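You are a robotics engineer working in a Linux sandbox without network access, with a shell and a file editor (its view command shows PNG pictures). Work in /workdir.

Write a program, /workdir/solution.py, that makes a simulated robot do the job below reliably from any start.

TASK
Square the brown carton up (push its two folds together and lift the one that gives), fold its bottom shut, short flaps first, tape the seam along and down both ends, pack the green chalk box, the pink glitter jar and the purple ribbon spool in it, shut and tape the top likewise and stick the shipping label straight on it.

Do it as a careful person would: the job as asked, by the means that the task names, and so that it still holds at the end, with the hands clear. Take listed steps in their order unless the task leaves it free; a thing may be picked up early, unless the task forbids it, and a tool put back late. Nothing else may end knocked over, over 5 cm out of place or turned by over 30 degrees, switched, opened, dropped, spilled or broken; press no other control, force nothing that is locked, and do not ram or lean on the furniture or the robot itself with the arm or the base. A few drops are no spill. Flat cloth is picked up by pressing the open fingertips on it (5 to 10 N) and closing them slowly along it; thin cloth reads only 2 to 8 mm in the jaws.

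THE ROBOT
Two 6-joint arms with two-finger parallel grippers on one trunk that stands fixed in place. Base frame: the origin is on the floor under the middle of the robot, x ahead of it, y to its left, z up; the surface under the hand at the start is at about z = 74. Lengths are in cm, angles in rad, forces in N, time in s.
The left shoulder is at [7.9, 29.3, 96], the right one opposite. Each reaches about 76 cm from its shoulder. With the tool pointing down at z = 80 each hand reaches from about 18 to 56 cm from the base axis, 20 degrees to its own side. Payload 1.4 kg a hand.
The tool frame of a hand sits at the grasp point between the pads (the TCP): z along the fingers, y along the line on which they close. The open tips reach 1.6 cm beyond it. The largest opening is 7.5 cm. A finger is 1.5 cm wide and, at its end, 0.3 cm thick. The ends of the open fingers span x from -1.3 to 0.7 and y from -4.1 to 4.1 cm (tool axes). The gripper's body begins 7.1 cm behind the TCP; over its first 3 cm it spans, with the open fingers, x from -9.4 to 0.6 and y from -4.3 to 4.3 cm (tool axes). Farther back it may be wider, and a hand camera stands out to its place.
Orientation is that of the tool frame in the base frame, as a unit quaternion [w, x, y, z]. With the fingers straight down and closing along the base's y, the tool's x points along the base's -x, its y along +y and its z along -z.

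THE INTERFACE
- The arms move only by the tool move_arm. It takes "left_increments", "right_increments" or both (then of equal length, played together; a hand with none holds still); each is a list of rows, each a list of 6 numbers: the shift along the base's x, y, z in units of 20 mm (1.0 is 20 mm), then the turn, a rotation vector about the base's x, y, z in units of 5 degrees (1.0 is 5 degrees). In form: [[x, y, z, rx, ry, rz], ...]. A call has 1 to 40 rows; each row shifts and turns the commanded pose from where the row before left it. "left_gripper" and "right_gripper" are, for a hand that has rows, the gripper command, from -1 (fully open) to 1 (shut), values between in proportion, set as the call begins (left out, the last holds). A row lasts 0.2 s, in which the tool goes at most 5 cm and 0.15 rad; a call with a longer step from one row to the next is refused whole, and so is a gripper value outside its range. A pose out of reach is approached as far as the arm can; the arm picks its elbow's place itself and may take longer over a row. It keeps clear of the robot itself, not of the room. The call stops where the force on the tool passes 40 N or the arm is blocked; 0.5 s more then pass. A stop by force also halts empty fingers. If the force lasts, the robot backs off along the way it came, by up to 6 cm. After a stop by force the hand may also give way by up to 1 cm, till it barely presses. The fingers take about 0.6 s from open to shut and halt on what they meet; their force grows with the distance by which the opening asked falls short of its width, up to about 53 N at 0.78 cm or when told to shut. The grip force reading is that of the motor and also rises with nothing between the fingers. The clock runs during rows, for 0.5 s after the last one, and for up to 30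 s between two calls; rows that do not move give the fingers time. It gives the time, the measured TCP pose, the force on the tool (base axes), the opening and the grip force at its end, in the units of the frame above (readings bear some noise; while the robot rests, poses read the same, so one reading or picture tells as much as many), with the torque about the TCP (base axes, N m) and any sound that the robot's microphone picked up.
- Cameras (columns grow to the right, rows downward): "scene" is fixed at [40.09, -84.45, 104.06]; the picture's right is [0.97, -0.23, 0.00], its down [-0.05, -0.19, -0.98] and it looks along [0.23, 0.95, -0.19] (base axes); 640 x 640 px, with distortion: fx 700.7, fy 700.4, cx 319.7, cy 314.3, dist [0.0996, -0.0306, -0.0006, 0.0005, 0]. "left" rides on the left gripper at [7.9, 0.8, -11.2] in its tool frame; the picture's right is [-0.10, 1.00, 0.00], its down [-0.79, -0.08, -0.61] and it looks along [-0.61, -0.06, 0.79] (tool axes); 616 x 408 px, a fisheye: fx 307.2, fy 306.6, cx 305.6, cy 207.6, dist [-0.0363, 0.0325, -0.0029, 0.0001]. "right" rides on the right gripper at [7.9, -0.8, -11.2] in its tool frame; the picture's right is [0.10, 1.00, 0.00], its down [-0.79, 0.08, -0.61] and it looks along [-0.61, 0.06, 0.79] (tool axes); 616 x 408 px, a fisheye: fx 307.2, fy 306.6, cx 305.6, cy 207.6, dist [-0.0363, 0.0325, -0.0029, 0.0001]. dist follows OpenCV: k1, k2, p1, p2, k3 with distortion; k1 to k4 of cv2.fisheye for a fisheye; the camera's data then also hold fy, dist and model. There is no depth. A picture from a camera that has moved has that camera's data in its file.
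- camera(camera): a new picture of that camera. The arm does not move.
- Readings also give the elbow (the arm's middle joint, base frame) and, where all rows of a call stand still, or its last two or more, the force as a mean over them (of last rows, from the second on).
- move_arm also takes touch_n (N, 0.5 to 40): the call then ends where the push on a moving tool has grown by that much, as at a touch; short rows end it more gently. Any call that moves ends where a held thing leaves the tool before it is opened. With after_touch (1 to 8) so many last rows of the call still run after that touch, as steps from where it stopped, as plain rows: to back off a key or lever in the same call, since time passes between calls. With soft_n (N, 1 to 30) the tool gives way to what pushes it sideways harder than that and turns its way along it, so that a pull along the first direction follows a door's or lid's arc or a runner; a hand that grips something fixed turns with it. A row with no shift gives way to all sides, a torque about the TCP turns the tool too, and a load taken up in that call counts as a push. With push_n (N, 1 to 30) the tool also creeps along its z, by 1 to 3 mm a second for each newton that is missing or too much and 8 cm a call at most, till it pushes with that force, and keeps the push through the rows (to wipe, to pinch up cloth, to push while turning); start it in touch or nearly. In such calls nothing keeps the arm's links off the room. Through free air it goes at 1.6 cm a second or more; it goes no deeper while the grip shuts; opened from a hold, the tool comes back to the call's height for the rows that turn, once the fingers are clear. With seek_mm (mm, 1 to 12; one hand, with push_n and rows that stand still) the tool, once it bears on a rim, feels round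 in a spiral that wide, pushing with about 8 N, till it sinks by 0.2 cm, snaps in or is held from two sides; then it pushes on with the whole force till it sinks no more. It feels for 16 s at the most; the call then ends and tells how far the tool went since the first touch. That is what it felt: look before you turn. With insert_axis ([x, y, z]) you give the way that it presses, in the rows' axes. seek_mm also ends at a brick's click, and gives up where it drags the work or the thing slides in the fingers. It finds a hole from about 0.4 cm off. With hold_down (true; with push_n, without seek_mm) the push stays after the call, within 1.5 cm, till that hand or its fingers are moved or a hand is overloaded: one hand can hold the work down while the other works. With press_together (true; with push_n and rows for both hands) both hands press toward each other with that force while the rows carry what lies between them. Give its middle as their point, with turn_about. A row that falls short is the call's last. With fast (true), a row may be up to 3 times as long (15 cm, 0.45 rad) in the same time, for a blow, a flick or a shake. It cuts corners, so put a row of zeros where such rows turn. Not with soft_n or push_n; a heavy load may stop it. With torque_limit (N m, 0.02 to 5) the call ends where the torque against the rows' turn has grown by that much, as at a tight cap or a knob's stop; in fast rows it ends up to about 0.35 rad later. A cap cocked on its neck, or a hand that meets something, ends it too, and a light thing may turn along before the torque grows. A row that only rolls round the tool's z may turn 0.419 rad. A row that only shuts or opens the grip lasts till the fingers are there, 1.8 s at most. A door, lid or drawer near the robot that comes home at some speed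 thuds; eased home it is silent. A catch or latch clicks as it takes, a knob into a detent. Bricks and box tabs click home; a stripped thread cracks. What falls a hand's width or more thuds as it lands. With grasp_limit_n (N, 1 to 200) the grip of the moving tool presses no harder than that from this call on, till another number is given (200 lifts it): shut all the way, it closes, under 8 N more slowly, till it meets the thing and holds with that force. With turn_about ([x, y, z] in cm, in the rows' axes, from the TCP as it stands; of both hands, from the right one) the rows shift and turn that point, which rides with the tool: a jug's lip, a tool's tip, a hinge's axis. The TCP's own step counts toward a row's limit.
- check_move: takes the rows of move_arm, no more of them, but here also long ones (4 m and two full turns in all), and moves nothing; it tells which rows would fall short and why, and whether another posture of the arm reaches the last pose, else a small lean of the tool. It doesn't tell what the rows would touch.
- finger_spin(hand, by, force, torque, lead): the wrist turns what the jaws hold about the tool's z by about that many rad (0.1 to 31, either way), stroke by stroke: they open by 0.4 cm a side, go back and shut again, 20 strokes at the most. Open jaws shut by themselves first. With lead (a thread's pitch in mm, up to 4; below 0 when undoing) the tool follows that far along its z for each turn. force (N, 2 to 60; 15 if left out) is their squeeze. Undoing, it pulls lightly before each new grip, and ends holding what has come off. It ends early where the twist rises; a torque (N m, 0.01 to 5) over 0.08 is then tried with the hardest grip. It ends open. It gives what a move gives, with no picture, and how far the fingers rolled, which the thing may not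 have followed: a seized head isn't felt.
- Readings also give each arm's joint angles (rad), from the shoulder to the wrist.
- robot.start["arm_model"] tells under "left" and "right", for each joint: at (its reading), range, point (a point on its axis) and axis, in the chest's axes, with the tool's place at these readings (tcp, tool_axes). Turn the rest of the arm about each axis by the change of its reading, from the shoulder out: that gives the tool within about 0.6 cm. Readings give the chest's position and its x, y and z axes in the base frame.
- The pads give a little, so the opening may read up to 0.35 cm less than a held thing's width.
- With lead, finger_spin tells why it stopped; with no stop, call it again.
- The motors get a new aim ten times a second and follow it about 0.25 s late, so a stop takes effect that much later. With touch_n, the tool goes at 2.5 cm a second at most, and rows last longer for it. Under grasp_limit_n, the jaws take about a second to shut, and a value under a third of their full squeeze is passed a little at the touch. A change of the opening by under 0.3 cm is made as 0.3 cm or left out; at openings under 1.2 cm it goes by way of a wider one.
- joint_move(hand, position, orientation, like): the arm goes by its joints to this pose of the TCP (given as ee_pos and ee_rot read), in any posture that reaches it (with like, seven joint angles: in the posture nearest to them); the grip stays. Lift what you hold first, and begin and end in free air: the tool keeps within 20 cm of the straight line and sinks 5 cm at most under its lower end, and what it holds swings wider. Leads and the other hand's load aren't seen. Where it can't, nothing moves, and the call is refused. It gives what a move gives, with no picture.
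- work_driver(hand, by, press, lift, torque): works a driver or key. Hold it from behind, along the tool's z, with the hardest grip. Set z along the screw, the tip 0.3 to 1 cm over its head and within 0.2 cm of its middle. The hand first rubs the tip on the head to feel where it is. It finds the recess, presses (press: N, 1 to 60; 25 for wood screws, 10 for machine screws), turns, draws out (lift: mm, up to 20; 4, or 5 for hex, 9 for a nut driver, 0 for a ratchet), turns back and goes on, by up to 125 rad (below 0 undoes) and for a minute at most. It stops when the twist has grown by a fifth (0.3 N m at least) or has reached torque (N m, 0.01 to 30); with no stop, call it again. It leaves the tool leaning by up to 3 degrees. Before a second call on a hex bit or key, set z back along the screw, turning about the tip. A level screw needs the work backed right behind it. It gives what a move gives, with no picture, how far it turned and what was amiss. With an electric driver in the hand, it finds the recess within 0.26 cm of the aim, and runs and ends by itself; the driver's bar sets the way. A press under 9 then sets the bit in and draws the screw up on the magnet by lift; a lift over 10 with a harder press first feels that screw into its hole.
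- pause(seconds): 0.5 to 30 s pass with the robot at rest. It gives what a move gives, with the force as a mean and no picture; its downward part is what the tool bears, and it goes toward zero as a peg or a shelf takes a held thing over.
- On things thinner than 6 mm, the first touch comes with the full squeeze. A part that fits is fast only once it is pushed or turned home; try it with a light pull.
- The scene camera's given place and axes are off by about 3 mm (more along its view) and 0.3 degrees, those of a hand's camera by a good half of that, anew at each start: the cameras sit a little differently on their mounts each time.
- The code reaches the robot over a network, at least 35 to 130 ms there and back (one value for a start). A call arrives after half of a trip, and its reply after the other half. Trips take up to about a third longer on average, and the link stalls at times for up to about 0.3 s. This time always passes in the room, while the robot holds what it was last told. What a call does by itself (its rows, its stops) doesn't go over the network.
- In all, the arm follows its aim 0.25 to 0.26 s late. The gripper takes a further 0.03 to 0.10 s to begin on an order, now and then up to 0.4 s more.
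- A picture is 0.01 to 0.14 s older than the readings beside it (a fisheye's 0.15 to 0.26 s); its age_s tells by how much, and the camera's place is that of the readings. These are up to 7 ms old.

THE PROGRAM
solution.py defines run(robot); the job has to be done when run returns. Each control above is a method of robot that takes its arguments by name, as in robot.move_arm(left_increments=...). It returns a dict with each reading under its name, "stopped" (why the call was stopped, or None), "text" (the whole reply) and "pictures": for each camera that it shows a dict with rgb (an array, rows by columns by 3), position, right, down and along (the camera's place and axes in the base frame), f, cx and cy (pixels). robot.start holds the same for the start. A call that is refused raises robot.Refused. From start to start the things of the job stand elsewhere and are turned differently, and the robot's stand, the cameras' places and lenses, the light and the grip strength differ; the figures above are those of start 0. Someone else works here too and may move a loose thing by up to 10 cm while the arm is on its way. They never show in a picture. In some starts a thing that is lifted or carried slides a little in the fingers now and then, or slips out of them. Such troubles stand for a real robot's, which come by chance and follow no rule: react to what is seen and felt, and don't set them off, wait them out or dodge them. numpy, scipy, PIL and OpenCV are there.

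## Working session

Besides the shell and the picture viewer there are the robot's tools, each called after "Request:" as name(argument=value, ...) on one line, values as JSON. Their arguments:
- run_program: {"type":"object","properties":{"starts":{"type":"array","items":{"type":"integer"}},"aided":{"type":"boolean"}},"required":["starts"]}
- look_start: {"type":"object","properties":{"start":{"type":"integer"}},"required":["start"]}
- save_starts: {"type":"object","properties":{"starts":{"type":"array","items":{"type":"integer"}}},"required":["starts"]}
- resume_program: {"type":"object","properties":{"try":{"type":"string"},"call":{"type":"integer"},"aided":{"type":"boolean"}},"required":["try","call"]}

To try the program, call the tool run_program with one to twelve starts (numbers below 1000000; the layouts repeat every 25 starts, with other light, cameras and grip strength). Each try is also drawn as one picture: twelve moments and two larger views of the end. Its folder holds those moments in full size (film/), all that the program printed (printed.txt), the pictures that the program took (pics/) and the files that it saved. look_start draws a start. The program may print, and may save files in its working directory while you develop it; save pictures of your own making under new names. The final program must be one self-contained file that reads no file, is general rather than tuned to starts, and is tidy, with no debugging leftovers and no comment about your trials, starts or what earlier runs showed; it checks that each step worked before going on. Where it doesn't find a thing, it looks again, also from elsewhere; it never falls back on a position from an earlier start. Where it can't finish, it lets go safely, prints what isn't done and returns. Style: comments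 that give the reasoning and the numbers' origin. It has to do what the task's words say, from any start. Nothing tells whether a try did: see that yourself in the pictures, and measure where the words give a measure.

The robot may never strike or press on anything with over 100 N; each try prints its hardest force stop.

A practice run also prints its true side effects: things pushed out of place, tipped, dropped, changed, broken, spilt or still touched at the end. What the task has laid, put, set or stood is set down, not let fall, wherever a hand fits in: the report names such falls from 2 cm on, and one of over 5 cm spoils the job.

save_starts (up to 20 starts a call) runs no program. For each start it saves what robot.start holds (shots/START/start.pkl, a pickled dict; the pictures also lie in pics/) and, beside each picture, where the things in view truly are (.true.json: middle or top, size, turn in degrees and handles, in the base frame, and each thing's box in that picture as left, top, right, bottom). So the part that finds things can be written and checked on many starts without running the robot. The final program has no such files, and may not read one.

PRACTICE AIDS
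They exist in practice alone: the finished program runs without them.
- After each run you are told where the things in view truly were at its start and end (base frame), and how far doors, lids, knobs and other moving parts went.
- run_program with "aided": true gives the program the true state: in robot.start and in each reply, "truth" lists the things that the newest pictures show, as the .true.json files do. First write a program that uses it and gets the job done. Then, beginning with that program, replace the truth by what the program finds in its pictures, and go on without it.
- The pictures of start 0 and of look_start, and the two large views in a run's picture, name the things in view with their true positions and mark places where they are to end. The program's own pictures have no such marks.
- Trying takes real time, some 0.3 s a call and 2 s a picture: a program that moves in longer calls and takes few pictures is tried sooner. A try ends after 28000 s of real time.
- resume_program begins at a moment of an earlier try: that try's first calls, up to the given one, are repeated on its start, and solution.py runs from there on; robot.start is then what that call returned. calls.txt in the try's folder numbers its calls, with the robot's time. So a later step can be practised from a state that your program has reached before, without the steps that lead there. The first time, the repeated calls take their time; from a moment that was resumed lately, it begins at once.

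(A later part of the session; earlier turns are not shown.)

```bash
cd /workdir; cat src/38_square.py src/40_box.py
```

```text
# ---------------------------------------------------------------- squaring

def measure_flat(rig):
    """The flat carton's place, to a millimetre or two, from its outline in both hands' pictures."""
    carton = rig.things["flat carton"]
    views = [view for side in SIDES
             for view in islice(outlooks(rig, side, carton.p, (32, 40, 48), through=["flat carton"]), 1)]
    if not recognise(rig, views + [rig.look("scene")], "flat carton"):
        find(rig, "flat carton", "right")
    carton = rig.things["flat carton"]
    matches = [(view, match) for view in views if (match := match_flat(view, carton))]
    if matches:
        def misses(numbers):
            return np.concatenate([((view.project(flat(*numbers)(points)) - pixels) * normals).sum(1)
                                   for view, (points, pixels, normals) in matches])

        put(rig, "flat carton", flat(*least_squares(misses, numbers_of(carton)).x))
    showflat(rig, len(matches))  # DEV
    return rig.things["flat carton"]


def confirm_flat(rig):
    carton = rig.things["flat carton"]
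    confirm_place(rig, carton, carton.p, lambda place: posed(place, SHAPES["flat carton"]), 0.08)


def sliding_way(now, goal):
    """The flat carton is first shifted, then turned on the spot."""
    shifted = Pose(goal.p, now.R)
    return [a.toward(b, t) for a, b in ((now, shifted), (shifted, goal)) for t in (0.25, 0.5, 0.75, 1)]


def drag_flat(rig, goal):
    """Presses fingertips on the flat carton, where they grip better than the table does, and slides
    it toward goal. One hand shifts it; it takes two, far apart, to turn it, by 40 degrees at a time."""
    now = rig.things["flat carton"]
    if np.linalg.norm(goal.p - now.p) > 4:
        goal = Pose(goal.p, now.R)
        spots = [{"right": vec(x, y, 0.6)} for x, y in ((0, 0), (7, 0), (-7, 0), (0, 6), (0, -6))]
    else:
        goal = Pose(goal.p, rot(Z, np.clip(heading(now.R.T @ goal.R[:, 0]), -40, 40)) @ now.R)
        spots = [{side: vec(g * x, g * y, 0.6) for side, g in SIDES.items()}
                 for x, y in product((-14, -8, 8, 14), (-9, 0, 9)) if (now.R @ (x, y, 0))[1] > 7]
    way = [now.toward(goal, t) for t in np.linspace(0, 1, 5)]

    def grips_at(side, spot):
        """The eight easiest ways to touch a spot: their ease, the grip, and the arm's balls along the way."""
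        # Pressed beyond the table's edge, the carton would tip.
        borne, grips = on_table(rig, np.array([pose(spot) for pose in way])) / 2, []
        for lean, bearing in product((0, 15, 30, 45), range(0, 360, 30)):
            grip = tip_at(spot, aslant(bearing, lean))
            score = ease(rig, side, [pose @ grip for pose in way[::2]], 0, ("flat carton", "table"))
            grips.append((min(1.2, borne, score) - lean / 100, grip))
        return [(score, grip, [arm_balls(side, inverse(side, pose @ grip)[0], hand_balls(0)) for pose in way[::2]])
                for score, grip in sorted(grips, key=lambda option: -option[0])[:8]]

    def merit(hands):
        scores, grips, balls = zip(*hands)
        lever = np.linalg.norm(grips[0](TIP)[:2])
        if len(hands) == 1:
            return scores[0] - 0.02 * lever
        return min(*scores, min(map(to_balls, *balls)) - 1.5) + 0.06 * lever

    for side in SIDES:
        park(rig, side)
    hands = max((hands for option in spots for hands in product(*(grips_at(*spot) for spot in option.items()))),
                key=merit)
    grips = {side: grip for side, (_, grip, _) in zip(spots[0], hands)}

    def move(poses, up=0.0, speed=1.0, **options):
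        paths = {side: rig.line(side, *[pose @ grip + up * Z for pose in poses], speed=speed, spin=0.06)
                 for side, grip in grips.items()}
        count = max(map(len, paths.values()))
        rig.play({side: [path[k * len(path) // count] for k in range(count)] for side, path in paths.items()},
                 **options)

    for side, grip in grips.items():
        travel(rig, side, eased(rig, side, now @ grip + 4 * Z), gap=0)
    confirm_flat(rig)
    move([now], speed=0.7)
    move([now] * 3, pushes=dict.fromkeys(grips, -4.5 * Z))
    put(rig, "flat carton", goal)
    move(way[1:], rest=2)
    # The soft arms end about 1 cm short, which is made up for.
    for side in grips:
        grips[side] += -rig.lag(side).clip(-1.5, 1.5) * (1, 1, 0) @ goal.R
    move([goal], rest=2)
    move([goal] * 2, pushes=dict.fromkeys(grips, NO_PUSH))
    move([goal], 4)


FOLD = 17.35  # from the flat carton's middle to the middle of a fingertip that touches a fold
SQUARED = 8.3  # from there to the squared carton's: 6.8 by its sizes, and the left hand gives way by the rest


def fold_tool(side, x, z):
    """Fingertips at a fold, in the flat carton's frame: the hand slants away from the carton, one
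    finger above the other, so that the raised fold lodges between their tips."""
    g = SIDES[side]
    return tip_at(vec(x, 0, z), rot(Z, 10 * g) @ axes(vec(-g, 0, -1), x=Y))


def rising_fold(angle, x=-FOLD, z=0.0):
    """The right hand where the raised fold is when the short walls (14 cm) stand at that angle."""
    return fold_tool("right", x + 14 * (1 - cosd(angle)), z + 14 * sind(angle))


def square_up(rig):
    """The left hand backs the low fold; the right pushes the other toward it and lifts it. Returns
    the carton as it should then lie."""
    flat_carton = rig.things["flat carton"]
    u = flat_carton.R[:, 0]

    def both(x, z, **options):
        rig.play({side: rig.line(side, flat_carton @ fold_tool(side, x[side], z[side]), speed=0.4) for side in SIDES},
                 **options)

    def tips():
        return {side: flat_carton.inv()(rig.where(side)(TIP)) for side in SIDES}

    def arc(first, last, force, sink, backed=True):
        angles = np.linspace(first, last, int(abs(last - first) / 4) + 2)[1:]
        path = [flat_carton @ rising_fold(a, x["right"] + (a > 90), floor["right"] - sink) for a in angles]
        rig.play({"right": path, "left": [rig.aim("left")]},
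                 pushes={"right": force, "left": backed * (-(force @ u) * u - 2 * Z)})
        st(rig, f"arc {last}"); angles_(rig)  # DEV

    x = {side: g * (FOLD + 0.9) for side, g in SIDES.items()}
    for side, gap in (("left", 0), ("right", 0.7)):
        travel(rig, side, flat_carton @ fold_tool(side, x[side], 3.5), gap=gap)
    both(x, dict.fromkeys(SIDES, 2.0))
    rig.settle(*SIDES)
    confirm_flat(rig)
    # The table gives the tips' true height. The right one then slides the carton against the left,
    # just clear of the table: pressed on it, it would jam, and any higher ride up onto the card.
    z = dict.fromkeys(SIDES, -0.8)
    both(x, z, pushes={"left": -2 * Z})
    floor = {side: tip[2] for side, tip in tips().items()}
    st(rig, "table"); note(tips())  # DEV
    z["right"] = floor["right"] + 0.1
    both(x, z, rest=1)
    x["right"] = tips()["left"][0] - 2 * FOLD + 0.4
    both(x, z, rest=1)
    st(rig, "touch"); note(tips())  # DEV
    if any(tip[2] > floor[side] + 0.4 for side, tip in tips().items()):
        raise Trouble("a fingertip rides on the carton")
    z["right"] = floor["right"] - 0.5
    both(x, z, rest=1)
    touching = tips()
    # The folds give from about 12 N on, and need 10 N till the walls stand at 40 degrees.
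    rig.play({side: [rig.aim(side)] * 5 for side in SIDES},
             pushes={"left": -16 * u - 3 * Z, "right": 15 * u - Z}, rest=2)
    st(rig, "push"); note(tips())  # DEV
    x = {side: tip[0] for side, tip in touching.items()}
    for first, last, force in ((0, 10, 16), (10, 22, 15), (22, 40, 10), (40, 60, 4), (60, 90, 2)):
        arc(first, last, force * unit(u * (20 + 14 * cosd(last)) - Z * 14 * sind(last)), 0.5 + min(1, last / 60))
        if np.linalg.norm(rig.lag("right")) > 4.5:
            raise Trouble("the carton did not open")
    # Creases spring back by two fifths, so the walls are bent on to 135 degrees and held there.
    # For that the right fingers straddle the fold and press down, and the left hand makes way.
    rig.go("right", flat_carton @ rising_fold(90, x["right"] + 1, floor["right"] + 0.3), gap=3.5, speed=0.5, rest=1)
    arc(90, 91, u - 8 * Z, 0.9)
    arc(91, 102, u - 10 * Z, 0.9)
    rig.go("left", rig.aim("left") + (4 * u + Z), push=NO_PUSH)
    rig.go("left", rig.aim("left") + (4 * u + 9 * Z))
    arc(102, 124, -7 * Z, 0.9, backed=False)
    rig.robot.pause(seconds=30)
    arc(124, 85, NO_PUSH, 0.9, backed=False)
    rig.shift("right", 4 * Z - 4 * u)
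    del rig.room["flat carton"]
    return Carton(flat_carton @ Pose(SQUARED * X))


# ---------------------------------------------------------------- moving the carton

# Side, splay and flip, as for pinch; in all of them the wide side of the palm is clear of the carton.
FLAP_PINCHES = ([("left", splay, 1) for splay in (120, 130, 135)] + [("right", splay, -1) for splay in (55, 85, 105)]
                + [("right", splay, 1) for splay in (80, 100, 120)])


def pinch(pitch, splay, flip):
    """Tool pose, about the lying carton's middle, that pinches the upper long flap halfway along,
    the fingers pitch degrees off the flap's plane and splay degrees off the crease."""
    lean = vec(0, -cosd(pitch), -sind(pitch))
    return Pose(vec(0, CREASE, 7.15) - 3.5 * lean,
                axes(X * cosd(splay) + lean * sind(splay), y=flip * np.cross(lean, X)))


def standing_way(rig, carton, place):
    """How a hand takes the lying carton by a flap and stands it on its far end at place: the side
    and the tool's poses, or None. No wrist can turn all of the quarter turn, so the flap bends a
    little at the start. Hanging from it, the carton sags by some 16 degrees; it lands on its near
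    edge and is tipped upright over that, which takes the hand farther."""
    lying, foot = carton.middle(), HALF[2] if carton.sealed else OPEN_HALF
    stood, sag = place @ Pose(R=rot(X, 90)) + foot * Z, (foot + CREASE + 3.5) * sind(16) * place.R[:, 1]
    corners = np.array([(0, y, z) for y in (-foot, OPEN_HALF) for z in (-HALF[1], HALF[1])])

    def tilted(angle):
        return stood.turned(rot(place.R[:, 0], angle - 90), place(HALF[1] * Y))

    def fits(side, pose):
        return (rig.margin(side, pose) > 0.06
                and from_trunk(arm_balls(side, inverse(side, pose)[0], hand_balls(6))[:-8]) > 1.0)

    options = []
    for side, *grasp in FLAP_PINCHES:
        low = next((p for p in range(20, 50, 3)
                    if all(fits(side, lying @ pinch(p, *grasp) + (back * lying.R[:, 1] - 1.8 * Z))
                           for back in (0, 7))), 0)
        high = next((p for p in range(90, 60, -2) if fits(side, tilted(p) @ pinch(0, *grasp) + (sag + 4 * Z))
                     and fits(side, stood @ pinch(p - 90, *grasp) + 4 * Z)), 0)
        if low and high:
            options.append((2 * high - low, low, high, side, grasp))
    for _, low, high, side, grasp in sorted(options, reverse=True):
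        first, level, lift = lying @ pinch(low, *grasp), (0.6 - 3.5 * sind(low)) * Z, []
        for t in np.linspace(0, 1, 21)[1:]:
            pose = lying.toward(tilted(high) + sag, t)
            pose += (TABLE + 4.0 * min(1, 2 * t) - pose(corners)[:, 2].min()) * Z
            lift.append(pose @ pinch(low * max(0, 1 - 1.5 * t) ** 1.5, *grasp))
        if all(rig.margin(side, pose) > 0.02 for pose in lift):
            note("  stand", low, high, side, grasp)  # DEV
            return side, [first + (7 * lying.R[:, 1] + level), first + level, first + Z, *lift,
                          tilted(high) @ pinch(0, *grasp), stood @ pinch(high - 90, *grasp)]
    return None


def stand_up(rig, carton, places):
    """Stands the carton up at the first of the places that a hand can manage."""
    for place in places:
        if way := standing_way(rig, carton, place):
            break
    else:
        raise Trouble("no hand can stand the carton up")
    side, (before, around, shut, *lift, on_edge, stood) = way
    park(rig, OTHER[side])
    travel(rig, side, before, gap=6.0)
    confirm(rig, carton)
    rig.go(side, around, speed=1.2)
    rig.go(side, shut, speed=0.6, gap=0, rest=1)
    st(rig, 'shut', side)  # DEV
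    carton.expect(place=place, lying=False)
    rig.play({side: lift})
    rig.go(side, on_edge, stood, speed=0.7)
    rig.grip(side, 4)
    rig.shift(side, -2 * stood.R[:, 2], speed=1)
    rise(rig, side, 7, speed=1.2)


def flap_grips(height):
    """Pinches, in the standing carton's frame, of the near long flap whose crease is at that height."""
    return [Pose((x, 7.15, height + FLAP - 2.3), aslant(bearing, lean))
            for lean in (0, 10, -10, 20, -20) for x in (0, -4, 4) for bearing in (0, 180)]


def carry_carton(rig, carton, goal):
    """Pinches the near long flap of the open carton and takes the carton toward goal, as far as the
    wrist can turn, with its far edge just trailing on the table."""
    park(rig, "left")
    for part in (1, 0.6, 0.35):
        way = [carton.place.toward(goal, t) for t in np.linspace(0, part, 16)]
        score, grip = max(((min(0.8, ease(rig, "right", [pose @ grip for pose in way[::5]], 5, ["carton"])), grip)
                           for grip in flap_grips(carton.lid().p[2] - TABLE)), key=lambda option: option[0])
        if score > 0.3:
            break
    else:
        raise Trouble("the right hand cannot reach the carton's flap")
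    travel(rig, "right", eased(rig, "right", way[0] @ grip + 6 * Z), gap=5.0)
    confirm(rig, carton)
    rig.go("right", way[0] @ grip, speed=1.2)
    rig.grip("right", 0)
    carton.expect(place=way[-1])
    rig.play({"right": [pose @ grip + 0.8 * Z for pose in way] + [way[-1] @ grip]})
    rig.grip("right", 4.0)
    rise(rig, "right", 6)


def nudge(rig, carton, turn):
    """Turns the standing carton by that angle, with a fingertip on its near wall 9 cm from the middle.
    Its radius of gyration being 7.3 cm, it pivots about a point 6 cm to the other side."""
    def tool(out):
        return carton.place @ tip_at(vec(-9 * np.sign(turn), HALF[1] + out, 8), aslant(90, 50))

    park(rig, "left")
    travel(rig, "right", tool(3), gap=0)
    rig.go("right", tool(-15 * sind(abs(turn))), speed=0.5, rest=1)
    rig.go("right", tool(3))
    carton.expect(place=carton.place.turned(rot(Z, turn), carton.place(6 * np.sign(turn) * X)))


def pivot_grip(side, lying, out=0.0):
    """Tool pose, about a point of an end wall, that touches it with one corner of one fingertip;
    the finger's edges stand off by some 20 degrees, or a crease would catch on them."""
    splay, pitch, roll, tip = ((72, 30, 30, (0.7, -2.3, 1.6)) if side == "right" else
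                               (29, 120, 148, (-1.3, -2.3, 1.6)) if lying else (29, 90, 212, (-1.3, 2.3, 1.6)))
    inward = -SIDES[side] * X
    fingers = inward * cosd(splay) - (Y * cosd(pitch) + Z * sind(pitch)) * sind(splay)
    return tip_at(-(HALF[0] + out) * inward, axes(fingers, x=inward) @ rot(Z, roll), vec(*tip))


def turning_way(carton, goal):
    """Where the line between the two pivots is as the carton is taken, lifted and set down at goal.
    The pivots lie to the robot's side of its middle, so that its weight turns it."""
    hold, foot = (vec(3.4, 0), -HALF[[2, 1]]) if carton.lying else (vec(4.5, -0.5), -vec(HALF[1], OPEN_HALF))
    first = carton.middle() @ Pose((0, *hold))
    high = TABLE + np.hypot(*(hold - foot)) + 1.2
    last = goal @ Pose((0, -hold[1], hold[0] - foot[0] - 0.3))
    return first, first + (high - first.p[2]) * Z, last + (high - last.p[2]) * Z, last


def quarter_turn(rig, carton, goal):
    """Lifts the carton between two fingertips set on its end walls: it swings a quarter turn,
    top away from the robot, and is set down so. Two fingers a side would bind and slip."""
    (first, high, over, last), lying = turning_way(carton, goal), carton.lying

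    def carry(pose, speed, squeeze=6.0, rest=0):
        ends = {side: pose @ pivot_grip(side, lying, -0.3) for side in SIDES}
        count = int(np.linalg.norm(ends["left"].p - rig.aim("left").p) / speed) + 3
        rig.play({side: [rig.aim(side).toward(ends[side], (k + 1) / count) for k in range(count)] for side in SIDES},
                 pushes={side: squeeze * (0.08 * Z - g * pose.R[:, 0]) for side, g in SIDES.items()}, rest=rest)
        showpivots(rig, pose)  # DEV

    for side in SIDES:
        travel(rig, side, first @ pivot_grip(side, lying, 3), gap=4.0)
    confirm(rig, carton)
    carry(first, 0.5, 0)
    carry(first, 0.5)
    carton.expect(place=goal, lying=not lying, flaps=np.zeros(4), taped=False, sealed=True)
    carry(high, 0.4, rest=4)
    carry(over, 0.8)
    carry(last, 0.4)
    carry(last, 0.5, 0)
    rig.play({side: rig.line(side, last @ pivot_grip(side, lying, 3), speed=0.7) for side in SIDES})
```

```bash
cd /workdir; cat src/60_tape.py src/80_plan.py
```

```text
# ---------------------------------------------------------------- the tape gun
# Frame: origin on the table under the pressure roller as the gun lies on its side plate,
# x from the handle to the head, y toward the blade and the roll.

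ROLLER, MIDPLANE, HANDLE = 1.2, 2.9, 2.2  # the roller's radius, the middle plane's height, the handle's width
GUN_WEIGHT, GUN_MIDDLE = 3.5, vec(-12, 5, MIDPLANE)
GUN_BALLS = np.array([(0, 0, z, 1.4) for z in (-1.6, 0, 1.6)] + [(-3, 1.5, z, 1.8) for z in (-1.2, 1.2)]
                     + [(-10.5 + 2.8 * cosd(t), 6.2 + 2.8 * sind(t), 0, 2.9) for t in range(0, 360, 45)]
                     + [(x, 3.35, 0, 1.9) for x in np.arange(-28.5, -14, 2.5)]) + (0, 0, MIDPLANE, 0)


def on_handle(x, lean, camera_to_head=False):
    return Pose((x, 3.35, MIDPLANE - 0.4), axes(vec(sind(lean), 0, -cosd(lean)), y=-Y if camera_to_head else Y))


# Only the working grip lets the wrist lead the gun along the seam, but it takes a gun only near by and
# turned to the left. The others reach ever farther, and hold it ever farther from its weight.
WORK_GRIP = on_handle(-19, 10, True)
CARRY_GRIPS = [on_handle(*at) for at in ((-21.5, 10), (-21.5, 25), (-22, 40), (-24, 48))]


def carry_grip(rig, *places):
    """The first grip in which the gun is easily reached at all these places, or else the best."""
    return max(CARRY_GRIPS, key=lambda grip: min(0.15, *(rig.margin("right", place @ grip) for place in places)))


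def burden(rig, grip):
    """Tells the right arm that it bears the gun in this grip."""
    arm = rig.arms["right"]
    arm.holds, arm.held = ("gun", grip), placed(grip.inv(), GUN_BALLS)
    arm.weight, arm.weight_at, arm.push_at = GUN_WEIGHT, grip.inv()(GUN_MIDDLE), grip.inv()(MIDPLANE * Z)


def take_gun(rig, choose):
    find(rig, "gun", "right")
    grip = close_in(rig, "right", "gun", choose, 6.0, hover=7)
    rig.homes.setdefault("gun", rig.things["gun"])
    rig.grip("right", 0, grasp_limit_n=200)
    st(rig, 'gun', 'right')  # DEV
    if not -0.4 < rig.gap("right") - HANDLE < 0.7:
        raise Trouble("missed the gun's handle")
    burden(rig, grip)
    del rig.room["gun"]
    rise(rig, "right", 5, speed=1.0)
    showgun(rig, grip)  # DEV


def lay_gun(rig, place):
    grip = rig.arms["right"].holds[1]
    travel(rig, "right", eased(rig, "right", place @ grip + 4 * Z), speed=2.2)
    rig.settle("right")
    showgun(rig, grip)  # DEV
    rig.go("right", eased(rig, "right", place @ grip), speed=0.6)
    rig.arms["right"].empty()
    put(rig, "gun", place)
    rig.go("right", rig.aim("right"))  # the arm no longer bears its weight
    rig.grip("right", 6.0)
    showerr(rig, "gun", place)  # DEV
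    rise(rig, "right", 7)
    showerr(rig, "gun", place)  # DEV


def move_gun(rig, place):
    for _ in range(3):
        if alike(rig.things["gun"], place, 2.5, 8):
            return
        take_gun(rig, lambda gun: carry_grip(rig, gun, place))
        lay_gun(rig, place)
        find(rig, "gun", "right")
    raise Trouble("the gun does not come to lie where it should")


def measure_grip(rig):
    """How the gun truly sits in the working grip, from the rims of its roll and core in the hand's camera."""
    def grip(dx, dy, dz, pitch):
        return WORK_GRIP.turned(rot(Y, pitch), WORK_GRIP.p) + (dx, dy, dz)

    def misses(numbers):
        return ((view.project((tool @ grip(*numbers).inv())(points)) - pixels) * normals).sum(1)

    view, tool, ring, numbers = rig.look("right"), rig.where("right"), circle(1, 0, 90), np.zeros(4)
    warmth = view.chroma[..., 0] - view.chroma[..., 1]
    for reach in (35, 15, 7, 4):
        gun, found = tool @ grip(*numbers).inv(), []
        # Glare may bleach the roll, so its blue core leads.
        for radius, channel in [(3.75, -warmth)] + [(5.5, warmth)] * (reach < 10):
            rim = radius * ring + (-10.5, 6.2, 5.3)
            pixels, normals, sharp = view.edges(channel, gun(rim), ring @ gun.R.T, np.cross(Z, ring) @ gun.R.T,
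                                                reach, 0.1)
            found.append((rim[sharp], pixels[sharp], normals[sharp]))
        points, pixels, normals = map(np.concatenate, zip(*found))
        if len(points) < 15:
            raise Trouble("the gun is not in the hand as it should be")
        numbers = least_squares(lambda numbers: np.r_[misses(numbers), reach * numbers * (0, 1, 1, 0.03)],
                                numbers, loss="soft_l1").x
    note("  grip", numbers, len(points), np.median(np.abs(misses(numbers))))  # DEV
    numbers[1:] -= (numbers[1], 0, 1.2)  # what a gun that sits true reads, by the dark seam round its core
    burden(rig, grip(*numbers))
    if not alike(grip(*numbers), WORK_GRIP, 1.6, 7):
        raise Trouble("the gun has slid in the fingers")
    return grip(*numbers)


def gun_tool(x, z, lean, grip=WORK_GRIP):
    """The tool, in the carton's top frame, with the roller at (x, z) and the handle leaning lean
    degrees the way it goes."""
    along, toward_blade = vec(-sind(lean), 0, -cosd(lean)), vec(-cosd(lean), 0, sind(lean))
    roller = Pose((x, 0, z), np.column_stack([along, toward_blade, np.cross(along, toward_blade)]))
    return roller @ Pose(-MIDPLANE * Z) @ grip


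AT_WALL = HALF[0] + ROLLER
TAIL = -4.1  # where the strip ends on each end wall: short of the other seam's strip
# The left hand on the far flap, low beside the gun's way and rolled so that its camera passes over the feeder.
BRACE = tip_at(vec(6, -5.6, 0), aslant(-51, 64) @ rot(Z, -55), EDGE)


def tape_seam(rig, carton):
    """Rolls one strip up the right end, along the seam and down the left end, where the blade cuts
    it. The left hand holds the flaps down, then the carton against the roller's push. Once the tape
    sticks the strip is finished come what may, as breaking off would tear it."""
    top, arm = carton.top(), rig.arms["right"]

    def roll(x, z, lean, ahead, down, rest=0):
        held = vec(0, 0, rig.arms["left"].push[2]) - 0.6 * ahead * top.R[:, 0]
        rig.play({"right": rig.line("right", top @ gun_tool(x, z, lean, grip), speed=0.5, spin=0.05),
                  "left": [rig.aim("left")]},
                 pushes={"right": top.R @ vec(ahead, 0, -down), "left": held}, rest=rest)
        at = top.inv()(rig.where("right")(arm.push_at))
        note(f'#{rig.robot.n}', f1((x, z, lean, ahead, down)), 'at', f1(at), 'box', f1((top.inv() @ true_box(rig)).p[:2]), rig.reply.get('heard', ''), flapstr(rig.robot.truth)[10:24])  # DEV
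        return at

    def lay(x, z, lean, ahead, down, rest=0, presses=(1, 1.2, 1.4)):
        """The tape sticks only under some 3 N, and then it is heard to rip off the roll; else press harder."""
        rig.sounds = ""
        for harder in presses:
            at = roll(x, z, lean, harder * ahead, harder * down, rest)
            if "snap" in rig.sounds:
                raise Trouble("the tape has torn")
            if "rip" in rig.sounds:
                break
            rest = 2
        return at

    travel(rig, "right", top @ gun_tool(-15, TAIL, -10), speed=2.2, rest=2)
    grip = measure_grip(rig)
    hold_shut(rig, carton)
    roll(-AT_WALL - 0.9, TAIL, -10, 0, 0)
    rig.settle("right", point=arm.push_at)
    showgun(rig, grip)  # DEV
    roll(-AT_WALL, TAIL, -10, 0, 0)
    lay(-AT_WALL, TAIL, -10, 5, 0, rest=2)
    if "rip" not in rig.sounds:
        raise Trouble("the tape does not catch on the end wall")
    x, _, z = lay(-AT_WALL, -1.4, -10, 5, 0)
    # Over the edge the roller springs forward, 1.2 cm for each newton; it goes on from where it has got to.
    for z in np.arange(max(z + 0.4, -0.8), 3, 0.4):
        if x > -9.0:  # the long flaps begin 0.7 cm short of the wall
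            break
        x = roll(-AT_WALL + max(0, z - 0.4), z, -10, 2.8, 0)[0]
    arm.aim, arm.push = top @ gun_tool(x, ROLLER, -10, grip), -5 * Z
    lay(x + 0.4, ROLLER, -10, 0.3, 5.5, rest=2)  # the tape tears if it is drawn over 4 cm without sticking
    lay(max(-4, x + 2), ROLLER, -10, 0.3, 5.5)
    carton.flaps[:] = 90
    rig.play({"left": [rig.aim("left")] * 2}, pushes={"left": NO_PUSH})
    rig.go("left", rig.aim("left") + (3 * Z + 2 * top.R[:, 0]), speed=1)
    rig.go("left", top @ BRACE + 3 * Z, top @ BRACE + 1.5 * Z, gap=0)
    rig.go("left", top @ BRACE, speed=0.5)
    rig.play({"left": [top @ BRACE] * 3}, pushes={"left": -9.5 * Z})
    lay(2, ROLLER, 20, 0.3, 5.5)
    z = lay(8.5, ROLLER, 55, 0.3, 5.5)[2]
    for x in np.arange(9.2, 14.5, 0.5):
        if z < 0:
            break
        z = roll(x, ROLLER, 55, 0.3, 4.5)[2]
    roll(AT_WALL, -1.5, 55, -3, 0.5)
    roll(AT_WALL, -1.6, 55, -5, 0)
    lay(AT_WALL, TAIL, 55, -5, 0, presses=(1, 1.15))  # any harder would push the carton from under the brace
    # Raising the handle by some 20 degrees brings the blade onto the tape.
    for lean in (27, 18, 10):
        roll(AT_WALL, TAIL, lean, -3.5, 0)
        if "snap" in rig.sounds:
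            break
    roll(AT_WALL, TAIL, lean, 0, 0)
    roll(AT_WALL + 3, TAIL, 27, 0, 0)
    rig.go("right", top @ gun_tool(AT_WALL + 4, 3, 27, grip), speed=1)
    rig.play({"left": [rig.aim("left")] * 2}, pushes={"left": NO_PUSH})
    rig.shift("left", 5 * Z)
    rig.room["carton"] = carton.block()


def shows(views, face, spots, beside):
    """The share of the spots on a face of the carton (a frame, z outward) that look unlike the bare card
    beside each in any view, as glare may hide that in one. None if most of them are out of sight."""
    points = face(np.stack([spots, *beside]))
    seen, unlike = np.zeros((2, len(spots)), bool)
    for view in views:
        if unit(view.pose.p - face.p) @ face.R[:, 2] > 0.45:  # seen more aslant, the tape's sheen hides its colour
            clear, *looks = (view.sample(channel, points.reshape(-1, 3)).reshape(points.shape[:2])
                             for channel in (1.0 - view.hidden, np.log(view.light), *view.chroma.transpose(2, 0, 1)))
            looks, clear = np.stack(looks, 2), clear.min(0) > 0.9
            seen |= clear
            # Sheen may make the tape as light and as blue as card, but it stays redder (by 0.1 in log R/G).
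            # So weighted, tape and label differ from card by 0.25 and more, card from card by under 0.15.
            unlike |= clear & (np.linalg.norm((looks[0] - looks[1:]) * (1, 2.5, 1), axis=2).min(0) > 0.16)
    return unlike[seen].mean() if seen.mean() > 0.6 else None


def check_tape(views, carton):
    """The strip must lie on both flaps all along, and run 3 cm down the ends, as far as these are in view."""
    top = carton.top()
    faces = [(top, np.arange(-9, 9.1, 1))]
    faces += [(top @ Pose(g * HALF[0] * X, rot(Y, 90 * g)), g * np.arange(1, 3.1, 0.4)) for g in (1, -1)]
    for face, xs in faces:
        spots = np.array([(x, y, 0) for x in xs for y in (-0.8, 0.8)])
        share = shows(views, face, spots, [spots * (1, 0, 0) + y * Y for y in (-5, 5)])
        note("  tape", share)  # DEV
        if share is not None and share < 0.6:
            raise Trouble("the tape does not cover the seam and both ends")


# ---------------------------------------------------------------- where to work
# Each stage needs both arms in certain poses round the carton. Its place is chosen so that these
# are in easy reach and clear of the feeder and the leaflet; loose things in the way are moved.

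STAYING = "feeder", "label", "leaflet"


def dots(block):
    """A block as points, for measuring its distance from other blocks."""
    pose, half = block
    points = np.array(list(product(*[np.linspace(-h, h, int(h / 2) + 2) for h in half])))
    return np.column_stack([pose(points), np.zeros(len(points))])


def on_table(rig, points):
    """How far the outermost of the points is inside the table's edges."""
    return (TABLE_HALF - np.abs(rig.things["table"].inv()(points)[:, :2])).min()


def judge(rig, tools, solids):
    """For tools (side, pose, the hand's balls) and solid blocks: how well they fit in, as for ease
    but less a little for each loose thing in the way, and the balls that they take up."""
    margin = 10 * min(rig.margin(side, pose) for side, pose, _ in tools)
    if margin < 0:
        return margin - 9, None
    arms = np.vstack([arm_balls(side, inverse(side, pose)[0], hand)[:-4] for side, pose, hand in tools])
    swept = np.vstack([arms, *map(dots, solids)])
    room = min(to_block(swept, *rig.room[name]) for name in STAYING)
    room = min(from_trunk(arms), max(room, (room + 1) / 2))  # a thing may be grazed; the robot refuses to graze itself
    crowd = sum(to_block(swept, *rig.room[name]) < 1.5 for name in ("gun", *ITEMS) if name in rig.room)
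    return min(margin, room / 2, 1.2) - 0.08 * crowd, swept


def choose(what, options):
    """options: (score, balls, place). The best place and its balls."""
    _, swept, place = max(options, key=lambda option: option[0], default=(0, None, None))
    if swept is None:
        raise Trouble(f"there is no room to {what}")
    note("  place to", what, numbers_of(place), _)  # DEV
    return place, swept


def work_needs(place, sealed):
    """What shutting the bottom and turning the carton over takes, or, once that is sealed, the top and the label."""
    hand, carton = hand_balls(4), Carton(place)
    carton.lying, carton.sealed = False, sealed
    lid, with_gun = carton.lid(), np.vstack([hand, placed(WORK_GRIP.inv(), GUN_BALLS)])
    left = [*(long_flap_tool(g, angle) for g in (1, -1) for angle in (0, 76)),
            BRACE, holding_tool(0, 34), holding_tool(7.5, 34)]
    tools = [("left", lid @ pose, hand) for pose in left]
    tools += [(side, lid @ short_flap_tool(side, angle), hand) for side in SIDES for angle in (0, OVERBEND)]
    tools += [("right", lid @ gun_tool(*at), with_gun)
              for at in ((-15, TAIL, -10), (-AT_WALL, 1, -10), (AT_WALL, TAIL, 55), (15, 3, 27))]
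    if sealed:
        tools += [("left", lid @ pinched(x, LABEL_Y, 1) @ label_grip(0), hand) for x in (3, 8)]
        tools += [("right", lid @ thumb(x, 0), hand) for x in (-3.5, 3.5)]
    else:
        for carton.lying in (False, True):
            tools += [(side, pose @ pivot_grip(side, carton.lying, out), hand)
                      for side in SIDES for pose in turning_way(carton, place)[::3] for out in (0, 3)]
    return tools, [(place + 9 * Z, vec(HALF[0], HALF[1] if sealed else 12, 9))]


def choose_work(rig, sealed):
    """The seam points at the left arm, at about 137 degrees: only then do gun and left hand pass each other."""
    options, peeling, best = [], list(peelings(rig)), vec(50, -14.5) if sealed else vec(46.5, -13)
    for dx, dy, yaw in product(np.arange(-4, 4.1, 1), np.arange(-6, 6.1, 1.5), (134, 137, 140)):
        place = flat(*best + (dx, dy), yaw)
        score, swept = judge(rig, *work_needs(place, sealed))
        if sealed:
            score -= 0.6 * max(0, 0.6 - best_peeling(rig, peeling, place)[0])
        overhang = max(0, 0.5 - on_table(rig, place(cuboid(-HALF, HALF))))
        options.append((score - 0.3 * overhang - 0.03 * np.hypot(dx, dy) - 0.02 * abs(yaw - 137), swept, place))
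    return choose("fold and tape", options)


def open_block(place):
    """The block that the carton takes up with its bottom shut and its top open."""
    return place + 8.7 * Z, vec(*HALF[:2], 8.7)


def choose_packing(rig, works):
    options, hand = [], hand_balls(6)
    for x, y, yaw in product(range(36, 52, 2), range(-12, 5, 2), range(30, 80, 10)):
        place = flat(x, y, yaw)
        tools = [("left", place @ pose + h * Z, hand) for pose in PACKED.values() for h in (0, 11)]
        if min(rig.margin(*tool[:2]) for tool in tools) > 0:
            way = [work.toward(place, t) for work in works for t in (0.33, 0.67, 1)]
            tools += [("right", max((pose @ grip for grip in flap_grips(HALF[2] + CREASE)[::5]),
                                    key=lambda tool: rig.margin("right", tool)), hand)
                      for pose in way[:4]]
            score, swept = judge(rig, tools, map(open_block, way[:5]))
            overhang = max(0, 2.5 - on_table(rig, place(cuboid(-HALF, HALF) / 2)))
            score = score - 0.3 * overhang - 0.01 * np.hypot(x - 42, y + 4) - 0.003 * abs(yaw - 50)
            options.append((score, swept, place))
    return choose("pack", options)


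def squaring_needs(place):
    tools = [("left", place @ fold_tool("left", FOLD + out, up), hand_balls(0))
             for out, up in ((0, 0), (0.9, -0.5), (0.9, 3.5), (4, 1), (8, 10))]
    tools += [("right", place @ fold_tool("right", -FOLD - 0.9, up), hand_balls(1)) for up in (-0.5, 3.5)]
    tools += [("right", place @ rising_fold(angle), hand_balls(3)) for angle in (45, 90, 125)]
    return tools, [block_at("flat carton", place), (place @ Pose((12, 0, 11)), vec(14, 12.1, 3.5))]


def free_spots(rig, swept, blocks):
    """Places for a thing to pack, clear of swept and the blocks. The table's near left corner
    comes first: there may be little room."""
    corner = rig.things["table"]((6 - TABLE_HALF[0], TABLE_HALF[1] - 6, 0))
    for x, y in sorted(product(range(24, 62, 2), range(-24, 46, 2)),
                       key=lambda at: np.hypot(at[0] - max(corner[0], 32), at[1] - min(corner[1], 32))):
        spot = vec(x, y, TABLE + 1.5, 2.6)[None]
        if (on_table(rig, spot[:, :3]) > 4 and min(to_block(spot, *block) for block in blocks) > 3
                and (swept is None or to_balls(swept, spot) > 2)):
            yield x, y


def choose_squaring(rig, work, needed):
    """The raised fold must be on the robot's right; the less the carton has to be slid, the better."""
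    now, options = rig.things["flat carton"], []
    grid = product(range(42, 56, 3), range(-31, -6, 3), (numbers_of(now)[2], *range(70, 126, 11)))
    for place in [now] + [flat(*numbers) for numbers in grid]:
        tools, solids = squaring_needs(place)
        if on_table(rig, place(np.array([X, -X]) * (FOLD + 1))) > 2 and place.R[1, 0] > 0.8:
            solids += [block_at("flat carton", pose) for pose in sliding_way(now, place)[1:-1]]
            score, swept = judge(rig, tools, solids)
            if swept is not None and place is not now:  # sliding may end a little off
                ends = [place + 1.5 * off for off in (X, -X, Y, -Y)] + [place @ Pose(R=rot(Z, off)) for off in (4, -4)]
                score = min(score, 0.6 + min(judge(rig, *squaring_needs(end))[0] for end in ends))
            # The robot may take an arm for blocked once a joint yields by some 0.2 rad.
            strain = max(np.abs(torques(side, inverse(side, pose)[0], 16 * place.R[:, 0], TIP) / STIFFNESS)[:4].max()
                         for side, pose, _ in tools[::5])
            score -= 5 * max(0, strain - 0.14)
            shift, turn = np.linalg.norm(place.p - now.p), np.linalg.norm(log(place.R @ now.R.T))
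            options.append((score - 0.01 * shift - 0.1 * turn - 0.1 * (shift > 1) - 0.1 * (turn > 0.01), swept, place))
    # Of these the best from which the carton can be stood up, and which leaves the things room (15 spots each).
    fit_for = []
    for score, swept, place in sorted(options, key=lambda option: -option[0]):
        if swept is None or score < max([option[0] for option in fit_for], default=-9):
            break
        way = standing_way(rig, Carton(place @ Pose(SQUARED * X)), work)
        if way:
            stand_score, more = judge(rig, [(way[0], pose, hand_balls(6)) for pose in way[1][::4]], [])
            swept = swept if more is None else np.vstack([swept, more])
            spots = free_spots(rig, np.vstack([swept, needed]), [rig.room[name] for name in STAYING])
            room = sum(y > -10 for _, y in spots)
            fit_for.append((score + min(0, stand_score - 0.5) + 0.03 * min(0, room - 50), swept, place))
    return choose("square the carton", fit_for)


def gun_places(rig, swept, grips):
    """Options, as for choose, to lay the gun clear of swept where it can be taken in those grips."""
    for x, y, yaw in product(range(38, 75, 3), range(-70, -39, 3), range(-24, 100, 12)):
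        place = flat(x, y, yaw) @ Pose(-BLOCKS["gun"][0].p * (1, 1, 0))
        score, more = judge(rig, [("right", place @ grip + h * Z, hand_balls(6)) for grip in grips for h in (0, 5)],
                            [block_at("gun", place)])
        if more is not None:
            # It lies on its side plate; the handle may stand out over the table's edge.
            support = on_table(rig, place(np.array([(0, 0, 0), (-10.5, 11.7, 0), (-16, 3.4, 0)]))) / 4
            score = min(score, to_block(swept, *block_at("gun", place)) / 2, support)
            yield score - 0.005 * np.linalg.norm(place.p - rig.things["gun"].p), more, place


def clear_item(rig, name, swept, packing, needed):
    """Moves a thing till its place has the best grade to be had, which must be the needed one at least:
    1 if the left hand reaches it, 2 if it is also clear of swept, 3 if it can be packed from there
    while the carton stands at packing."""
    def grade(pose, least=0):
        clear, later = to_block(swept, *block_at(name, pose)) > 1.5, copy(rig)
        later.room = {**rig.room, "carton": open_block(packing)}
        if clear and handiest(later, "left", name, pose, PACKING_LEANS)[0] > 0.6:
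            return 3
        return 1 + clear if least <= 1 + clear and handiest(rig, "left", name, pose, MOVING_LEANS)[0] > 0.3 else 0

    def places(side, grip, least):
        others = [block for other, block in rig.room.items() if other != name]
        for spot, yaw in product(free_spots(rig, swept if least > 1 else None, others), range(0, 360, 20)):
            pose = flat(*spot, yaw)
            if (grip_ease(rig, side, name, pose @ grip) > 0.6 and grade(plain(name, pose), least) >= least
                    and min(to_block(dots(block_at(name, pose)), *block) for block in others) > 2):
                yield pose

    def better(side, grip):
        return next((place for least in range(3, grade(rig.things[name]), -1)
                     for place in places(side, grip, least)), None)

    for _ in range(4):
        ways = {side: handiest(rig, side, name, rig.things[name], MOVING_LEANS) for side in SIDES}
        side = "left" if ways["left"][0] > min(0.3, ways["right"][0]) else "right"
        if not better(side, ways[side][1]):
            break
        grip = take_item(rig, side, name, MOVING_LEANS)
        place = better(side, grip) or rig.things[name]
        note("  moves", name, side, numbers_of(rig.things[name]), numbers_of(place), grade(place))  # DEV
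        set_down(rig, side, place)
    if grade(rig.things[name]) < needed:
        raise Trouble(f"found no place for the {name}")
```

```bash
cd /workdir; cat src/50_flaps.py; cat tools/dev.py; grep -h "place to" runs/115_start211/log.txt
```

```text
# ---------------------------------------------------------------- flaps
# Tool poses are in the carton's lid frame.

OVERBEND = 138  # a crease that is held there for some seconds springs back to about level


def straddle(side, angle):
    """The jaws' opening on a short flap. The left hand leans away from it, so that a flap that lags
    would jam between its fingers unless they are well apart; later they must clear the other hand."""
    return 3.5 if side == "right" else np.interp(angle, (55, 105), (5.0, 3.0))


def short_flap_axes(side, angle):
    """The ways along a short flap at that angle, away from its crease, and across it, as it folds."""
    inward = -SIDES[side] * X
    return inward * sind(angle) + Z * cosd(angle), inward * cosd(angle) - Z * sind(angle)


def short_flap_tool(side, angle):
    """The tool on a short flap at that angle, 5.4 cm from its crease. The fingers straddle the flap and
    one pad pushes: on anything slipperier the tube slides askew. The hands lean apart as they draw near."""
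    along, across = short_flap_axes(side, angle)
    point = vec(10.17 * SIDES[side], 0, -0.4) + 5.4 * along - 0.2 * across
    if side == "right":
        lean = np.interp(angle, (0, 60, 90, 150), (33, 25, 25, 22))
        R = rot(Y, np.interp(angle, (45, 80), (0, -8))) @ aslant(95, lean)
    else:  # it has to lean toward its shoulder, so it rolls to keep its flank off the wall
        lean = np.interp(angle, (0, 45, 85, 115, 138), (40, 36, 38, 38, 28))
        R = aslant(0, lean) @ rot(Z, np.interp(angle, (45, 120), (90, 20)))
    return tip_at(point, R, vec(0.2, -straddle(side, angle) / 2, 1.6))


def fold_short(rig, carton):
    """Both hands fold both short flaps at once, so that their pushes on the light carton cancel."""
    lid, first = carton.lid(), dict(zip(SIDES, np.clip(carton.flaps[:2] - 8, 0, 80)))

    def angle(side, stage):  # a flap that is partly folded already has less far to go
        return np.interp(stage, (0, OVERBEND), (first[side], OVERBEND))

    def at(side, stage, out=0.0):
        return lid @ (short_flap_tool(side, angle(side, stage)) + SIDES[side] * out * X)

    def gaps(stage):
        return {side: straddle(side, angle(side, stage)) for side in SIDES}

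    def push(side, stage):
        """A new crease is a spring up to 25 degrees and then yields to some 5 N; a worked one to half of that."""
        usual = np.interp(stage, (9, 17, 26, 45, 75, 105), (2.6, 4.2, 5.2, 5.2, 4.2, 3.6))
        usual *= 1 if first[side] < 15 else 0.5
        along, across = short_flap_axes(side, angle(side, stage))
        return lid.R @ (extra[side][0] * along + np.clip(usual + extra[side][1], 1, 8.5 if stage < 100 else 6) * across)

    # The fingers come down wide open, some 3 cm to either side of the flaps' edges, from above the long flaps.
    for side in SIDES:
        travel(rig, side, eased(rig, side, at(side, 0, 2) + (9.4 - 5.4 * cosd(first[side])) * Z), gap=6.0)
    rig.settle(*SIDES, within=0.3)
    confirm(rig, carton)
    rig.play({side: rig.line(side, at(side, 0, 2), speed=0.8) for side in SIDES})
    st(rig, 'astride')  # DEV
    if max(rig.lag(side)[2] for side in SIDES) > 1.0:
        raise Trouble("a finger has landed on a flap")
    rig.play({side: rig.line(side, at(side, 0), speed=0.4) for side in SIDES}, gaps(0))
    now, extra = 0, {side: np.zeros(2) for side in SIDES}
    for goal in (9, 17, 26, 35, 45, 58, 75, 105, OVERBEND):
        for _ in range(3):
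            stages = np.linspace(now, goal, max(3, int((goal - now) / 5)) + 1)[1:]
            rig.play({side: [at(side, stage) for stage in stages] for side in SIDES}, gaps(goal),
                     {side: push(side, goal) for side in SIDES})
            # A hand that lags pushes harder: the arm yields 1 cm to 1.2 N across the fingers. One that
            # slides toward the crease, and so loses its lever, also pushes away from that.
            now = goal
            behind = {side: -np.array(short_flap_axes(side, angle(side, goal))) @ lid.R.T @ rig.lag(side)
                      for side in SIDES}
            for side in SIDES:
                extra[side] = np.clip(extra[side] + np.clip(1.2 * behind[side] - (0.6, 0), -1.5, 2), (0, -4), (2, 4))
            showbox(rig, f'{goal} behind {[f1(b) for b in behind.values()]} X {[f1(b) for b in extra.values()]} ' + polar_note(rig, lid, {s: angle(s, goal) for s in SIDES}))  # DEV
            worst = max(lag[1] for lag in behind.values())
            if worst < (0.6 if goal < 50 else 0.9):
                break
        if worst > 1.6 + (goal == OVERBEND):  # the last few degrees do not matter
            break  # a flap has caught; the next look shows what is left to do
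    else:
        carton.flaps[:2] = 90
        rig.robot.pause(seconds=8)
    back = np.linspace(now - 8, 85 if now == OVERBEND else 0, 7)
    rig.play({side: [at(side, stage) for stage in back] for side in SIDES}, pushes=dict.fromkeys(SIDES, NO_PUSH))
    rig.play({side: rig.line(side, eased(rig, side, rig.aim(side) + (3 * Z - 5 * rig.aim(side).R[:, 2])))
              for side in SIDES})


def long_flap_tool(g, angle, back=0.0):
    """The left hand pinching the left upper corner of a long flap (g = 1: the near one)."""
    along = -g * Y * sind(angle) + Z * cosd(angle)
    fingers = -X * cosd(17) - along * sind(17)
    return Pose(vec(9.0, 7.15 * g, 0) + 5.4 * along - back * fingers, axes(fingers, x=-along))


def crease_long(rig, carton, g):
    """Rolls a long flap in; it springs back to 40 degrees. A pinch turns it by torque alone,
    where a push from the side would slide the light carton away."""
    k = 2 if g > 0 else 3
    lid, first = carton.lid() @ Pose((7.3 * g * sind(carton.shear), 0, 0)), np.clip(carton.flaps[k], -10, 30)

    def through(*angles):
        return {"left": [lid @ long_flap_tool(g, angle) for angle in np.linspace(*angles)]}

    park(rig, "right")
    travel(rig, "left", lid @ long_flap_tool(g, first, 5), gap=5.0)
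    confirm(rig, carton)
    for _ in range(3):
        rig.go("left", lid @ long_flap_tool(g, first), speed=1.0)
        rig.grip("left", 0)
        st(rig, 'shut', 'left')  # DEV
        if rig.gap("left") > 0.12:  # the card reads 0.25
            break
        rig.grip("left", 5.0)
        lid = lid @ Pose(-1.2 * X)
    else:
        raise Trouble("missed a long flap")
    rig.play(through(first, first, 2), pushes={"left": -3.8 * Z})
    with suppress(Halted):  # near its body the robot may deny the last few degrees
        rig.play(through(first, 76, 20))
    rig.robot.pause(seconds=2.5)
    showbox(rig)  # DEV
    carton.flaps[k] = 40
    rig.play(through(70, 46, 7), pushes={"left": NO_PUSH})
    rig.grip("left", 3.0)
    rig.go("left", lid @ long_flap_tool(g, 46, 5), speed=1.2)


EDGE = vec(0.5, 0, 1.6)  # the fingertips' straight edge, which touches when the hand leans its way

HOLD = 11.5  # N; the creases yield to about 10, and at 14 the robot takes the arm for blocked


def holding_tool(z, lean):
    return tip_at(vec(6.5, 0, z), aslant(0, lean + max(0, z - 2)), EDGE)


def hold_shut(rig, carton):
    """Presses both creased long flaps down with the left hand's fingers, one on each."""
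    lid = carton.lid()
    # The steeper the hand, the less its soft wrist bends.
    lean = next((lean for lean in range(28, 36, 2)
                 if all(rig.margin("left", lid @ holding_tool(z, lean)) > 0.1 for z in (2, 7.5))), 36)
    travel(rig, "left", lid @ holding_tool(7.5, lean), gap=7.5)
    confirm(rig, carton)
    rig.go("left", lid @ holding_tool(3.5, lean), speed=0.7)
    rig.go("left", lid @ holding_tool(2, lean), speed=0.4, gap=4.0, push=-4 * Z)
    # The fingers now stay as they are: closing, they would drag one flap over the other.
    rig.go("left", lid @ holding_tool(0.2, lean), speed=0.25, push=-HOLD * Z, rest=3)
    st(rig, f'down {lean}', 'left'); showbox(rig)  # DEV
    if (rig.where("left")(EDGE) - lid.p)[2] > 1.6:
        raise Trouble("the long flaps do not go down")
import os,sys,glob,pickle,json
sys.path.insert(0,'/workdir/tools')
_c=os.getcwd(); os.chdir('/tmp')
for _f in sorted(glob.glob('/workdir/src/[0-9]*.py'))+['/workdir/src/dev.py']: exec(compile(open(_f).read(),_f,'exec'))
os.chdir(_c); _log=sys.stdout
import camlib as cl
from mont import mont
def ortho(v, frame, xr, yr, z=0, s=30, step=2):
    xs = np.arange(xr[0], xr[1], 1 / s); ys = np.arange(yr[1], yr[0], -1 / s); gx, gy = np.meshgrid(xs, ys)
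    px = v.project(frame(np.column_stack([gx.ravel(), gy.ravel(), np.full(gx.size, z)]))).astype(np.float32).reshape(*gx.shape, 2)
    im = cv2.remap(np.ascontiguousarray(v.rgb), px[..., 0], px[..., 1], cv2.INTER_CUBIC)
    if step:
        for x in range(int(np.ceil(xr[0] / step)) * step, int(xr[1]) + 1, step):
            c = int((x - xr[0]) * s); cv2.putText(im, str(x), (c + 2, 12), 0, 0.4, (255, 255, 0))
            for y in range(int(np.ceil(yr[0] / step)) * step, int(yr[1]) + 1, step):
                r = int((yr[1] - y) * s); cv2.circle(im, (c, r), 1, (0, 255, 0), -1); cv2.putText(im, str(y), (2, r), 0, 0.4, (255, 255, 0))
    return im
def save(im, name='a'): cv2.imwrite(f'/workdir/view/{name}.png', np.ascontiguousarray(im[..., ::-1]))
def gamma(im, g=0.6): return (255 * (im / 255.0) ** g).astype(np.uint8)
def overlay(patch, parts, size=300):
    k=size/patch.size; im=cv2.resize(cv2.remap(np.ascontiguousarray(patch.view.rgb),patch.source,None,cv2.INTER_CUBIC),(size,size),interpolation=cv2.INTER_CUBIC); im=gamma(im,0.8)
    hid=cv2.resize(cv2.remap(patch.view.hidden,patch.source,None,cv2.INTER_NEAREST),(size,size)); im[hid>0,2]=np.minimum(255,im[hid>0,2].astype(int)+60)
    for pts,c in parts:
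        l=(pts-patch.pose.p)@patch.pose.R; px=(l[:,:2]/np.maximum(l[:,2:],2)*patch.focal+patch.size/2+0.5)*k-0.5
        cv2.polylines(im,[cv2.convexHull((16*px).astype(np.int32))],True,(0,255,255) if c else (255,255,0),1,cv2.LINE_AA,4)
    return im
def grid(ims,cols):
    ims=list(ims)+[ims[0]*0]*(-len(ims)%cols); return np.vstack([np.hstack(ims[i:i+cols]) for i in range(0,len(ims),cols)])
def tint_im(patch,c,size=300):
    t=cv2.resize(patch.tint(c),(size,size)); return np.dstack([(127+127*t).astype(np.uint8)]*3)
class StartRobot:
    def __init__(s,k): s.start=pickle.load(open(f'/workdir/shots/{k}/start.pkl','rb'))
    def camera(s,camera): return s.start
  place to fold and tape [ 46.5 -16.  137. ] 0.95
  place to fold and tape [ 52. -16. 137.] 1.12
  place to pack [40. -2. 60.] 0.79
  place to square the carton [ 42. -22.  92.] -0.16
  place to lay the gun [ 68.  -56.9  24. ] 1.08
  place to lay the gun aside [ 59. -72.  12.] 1.01
```

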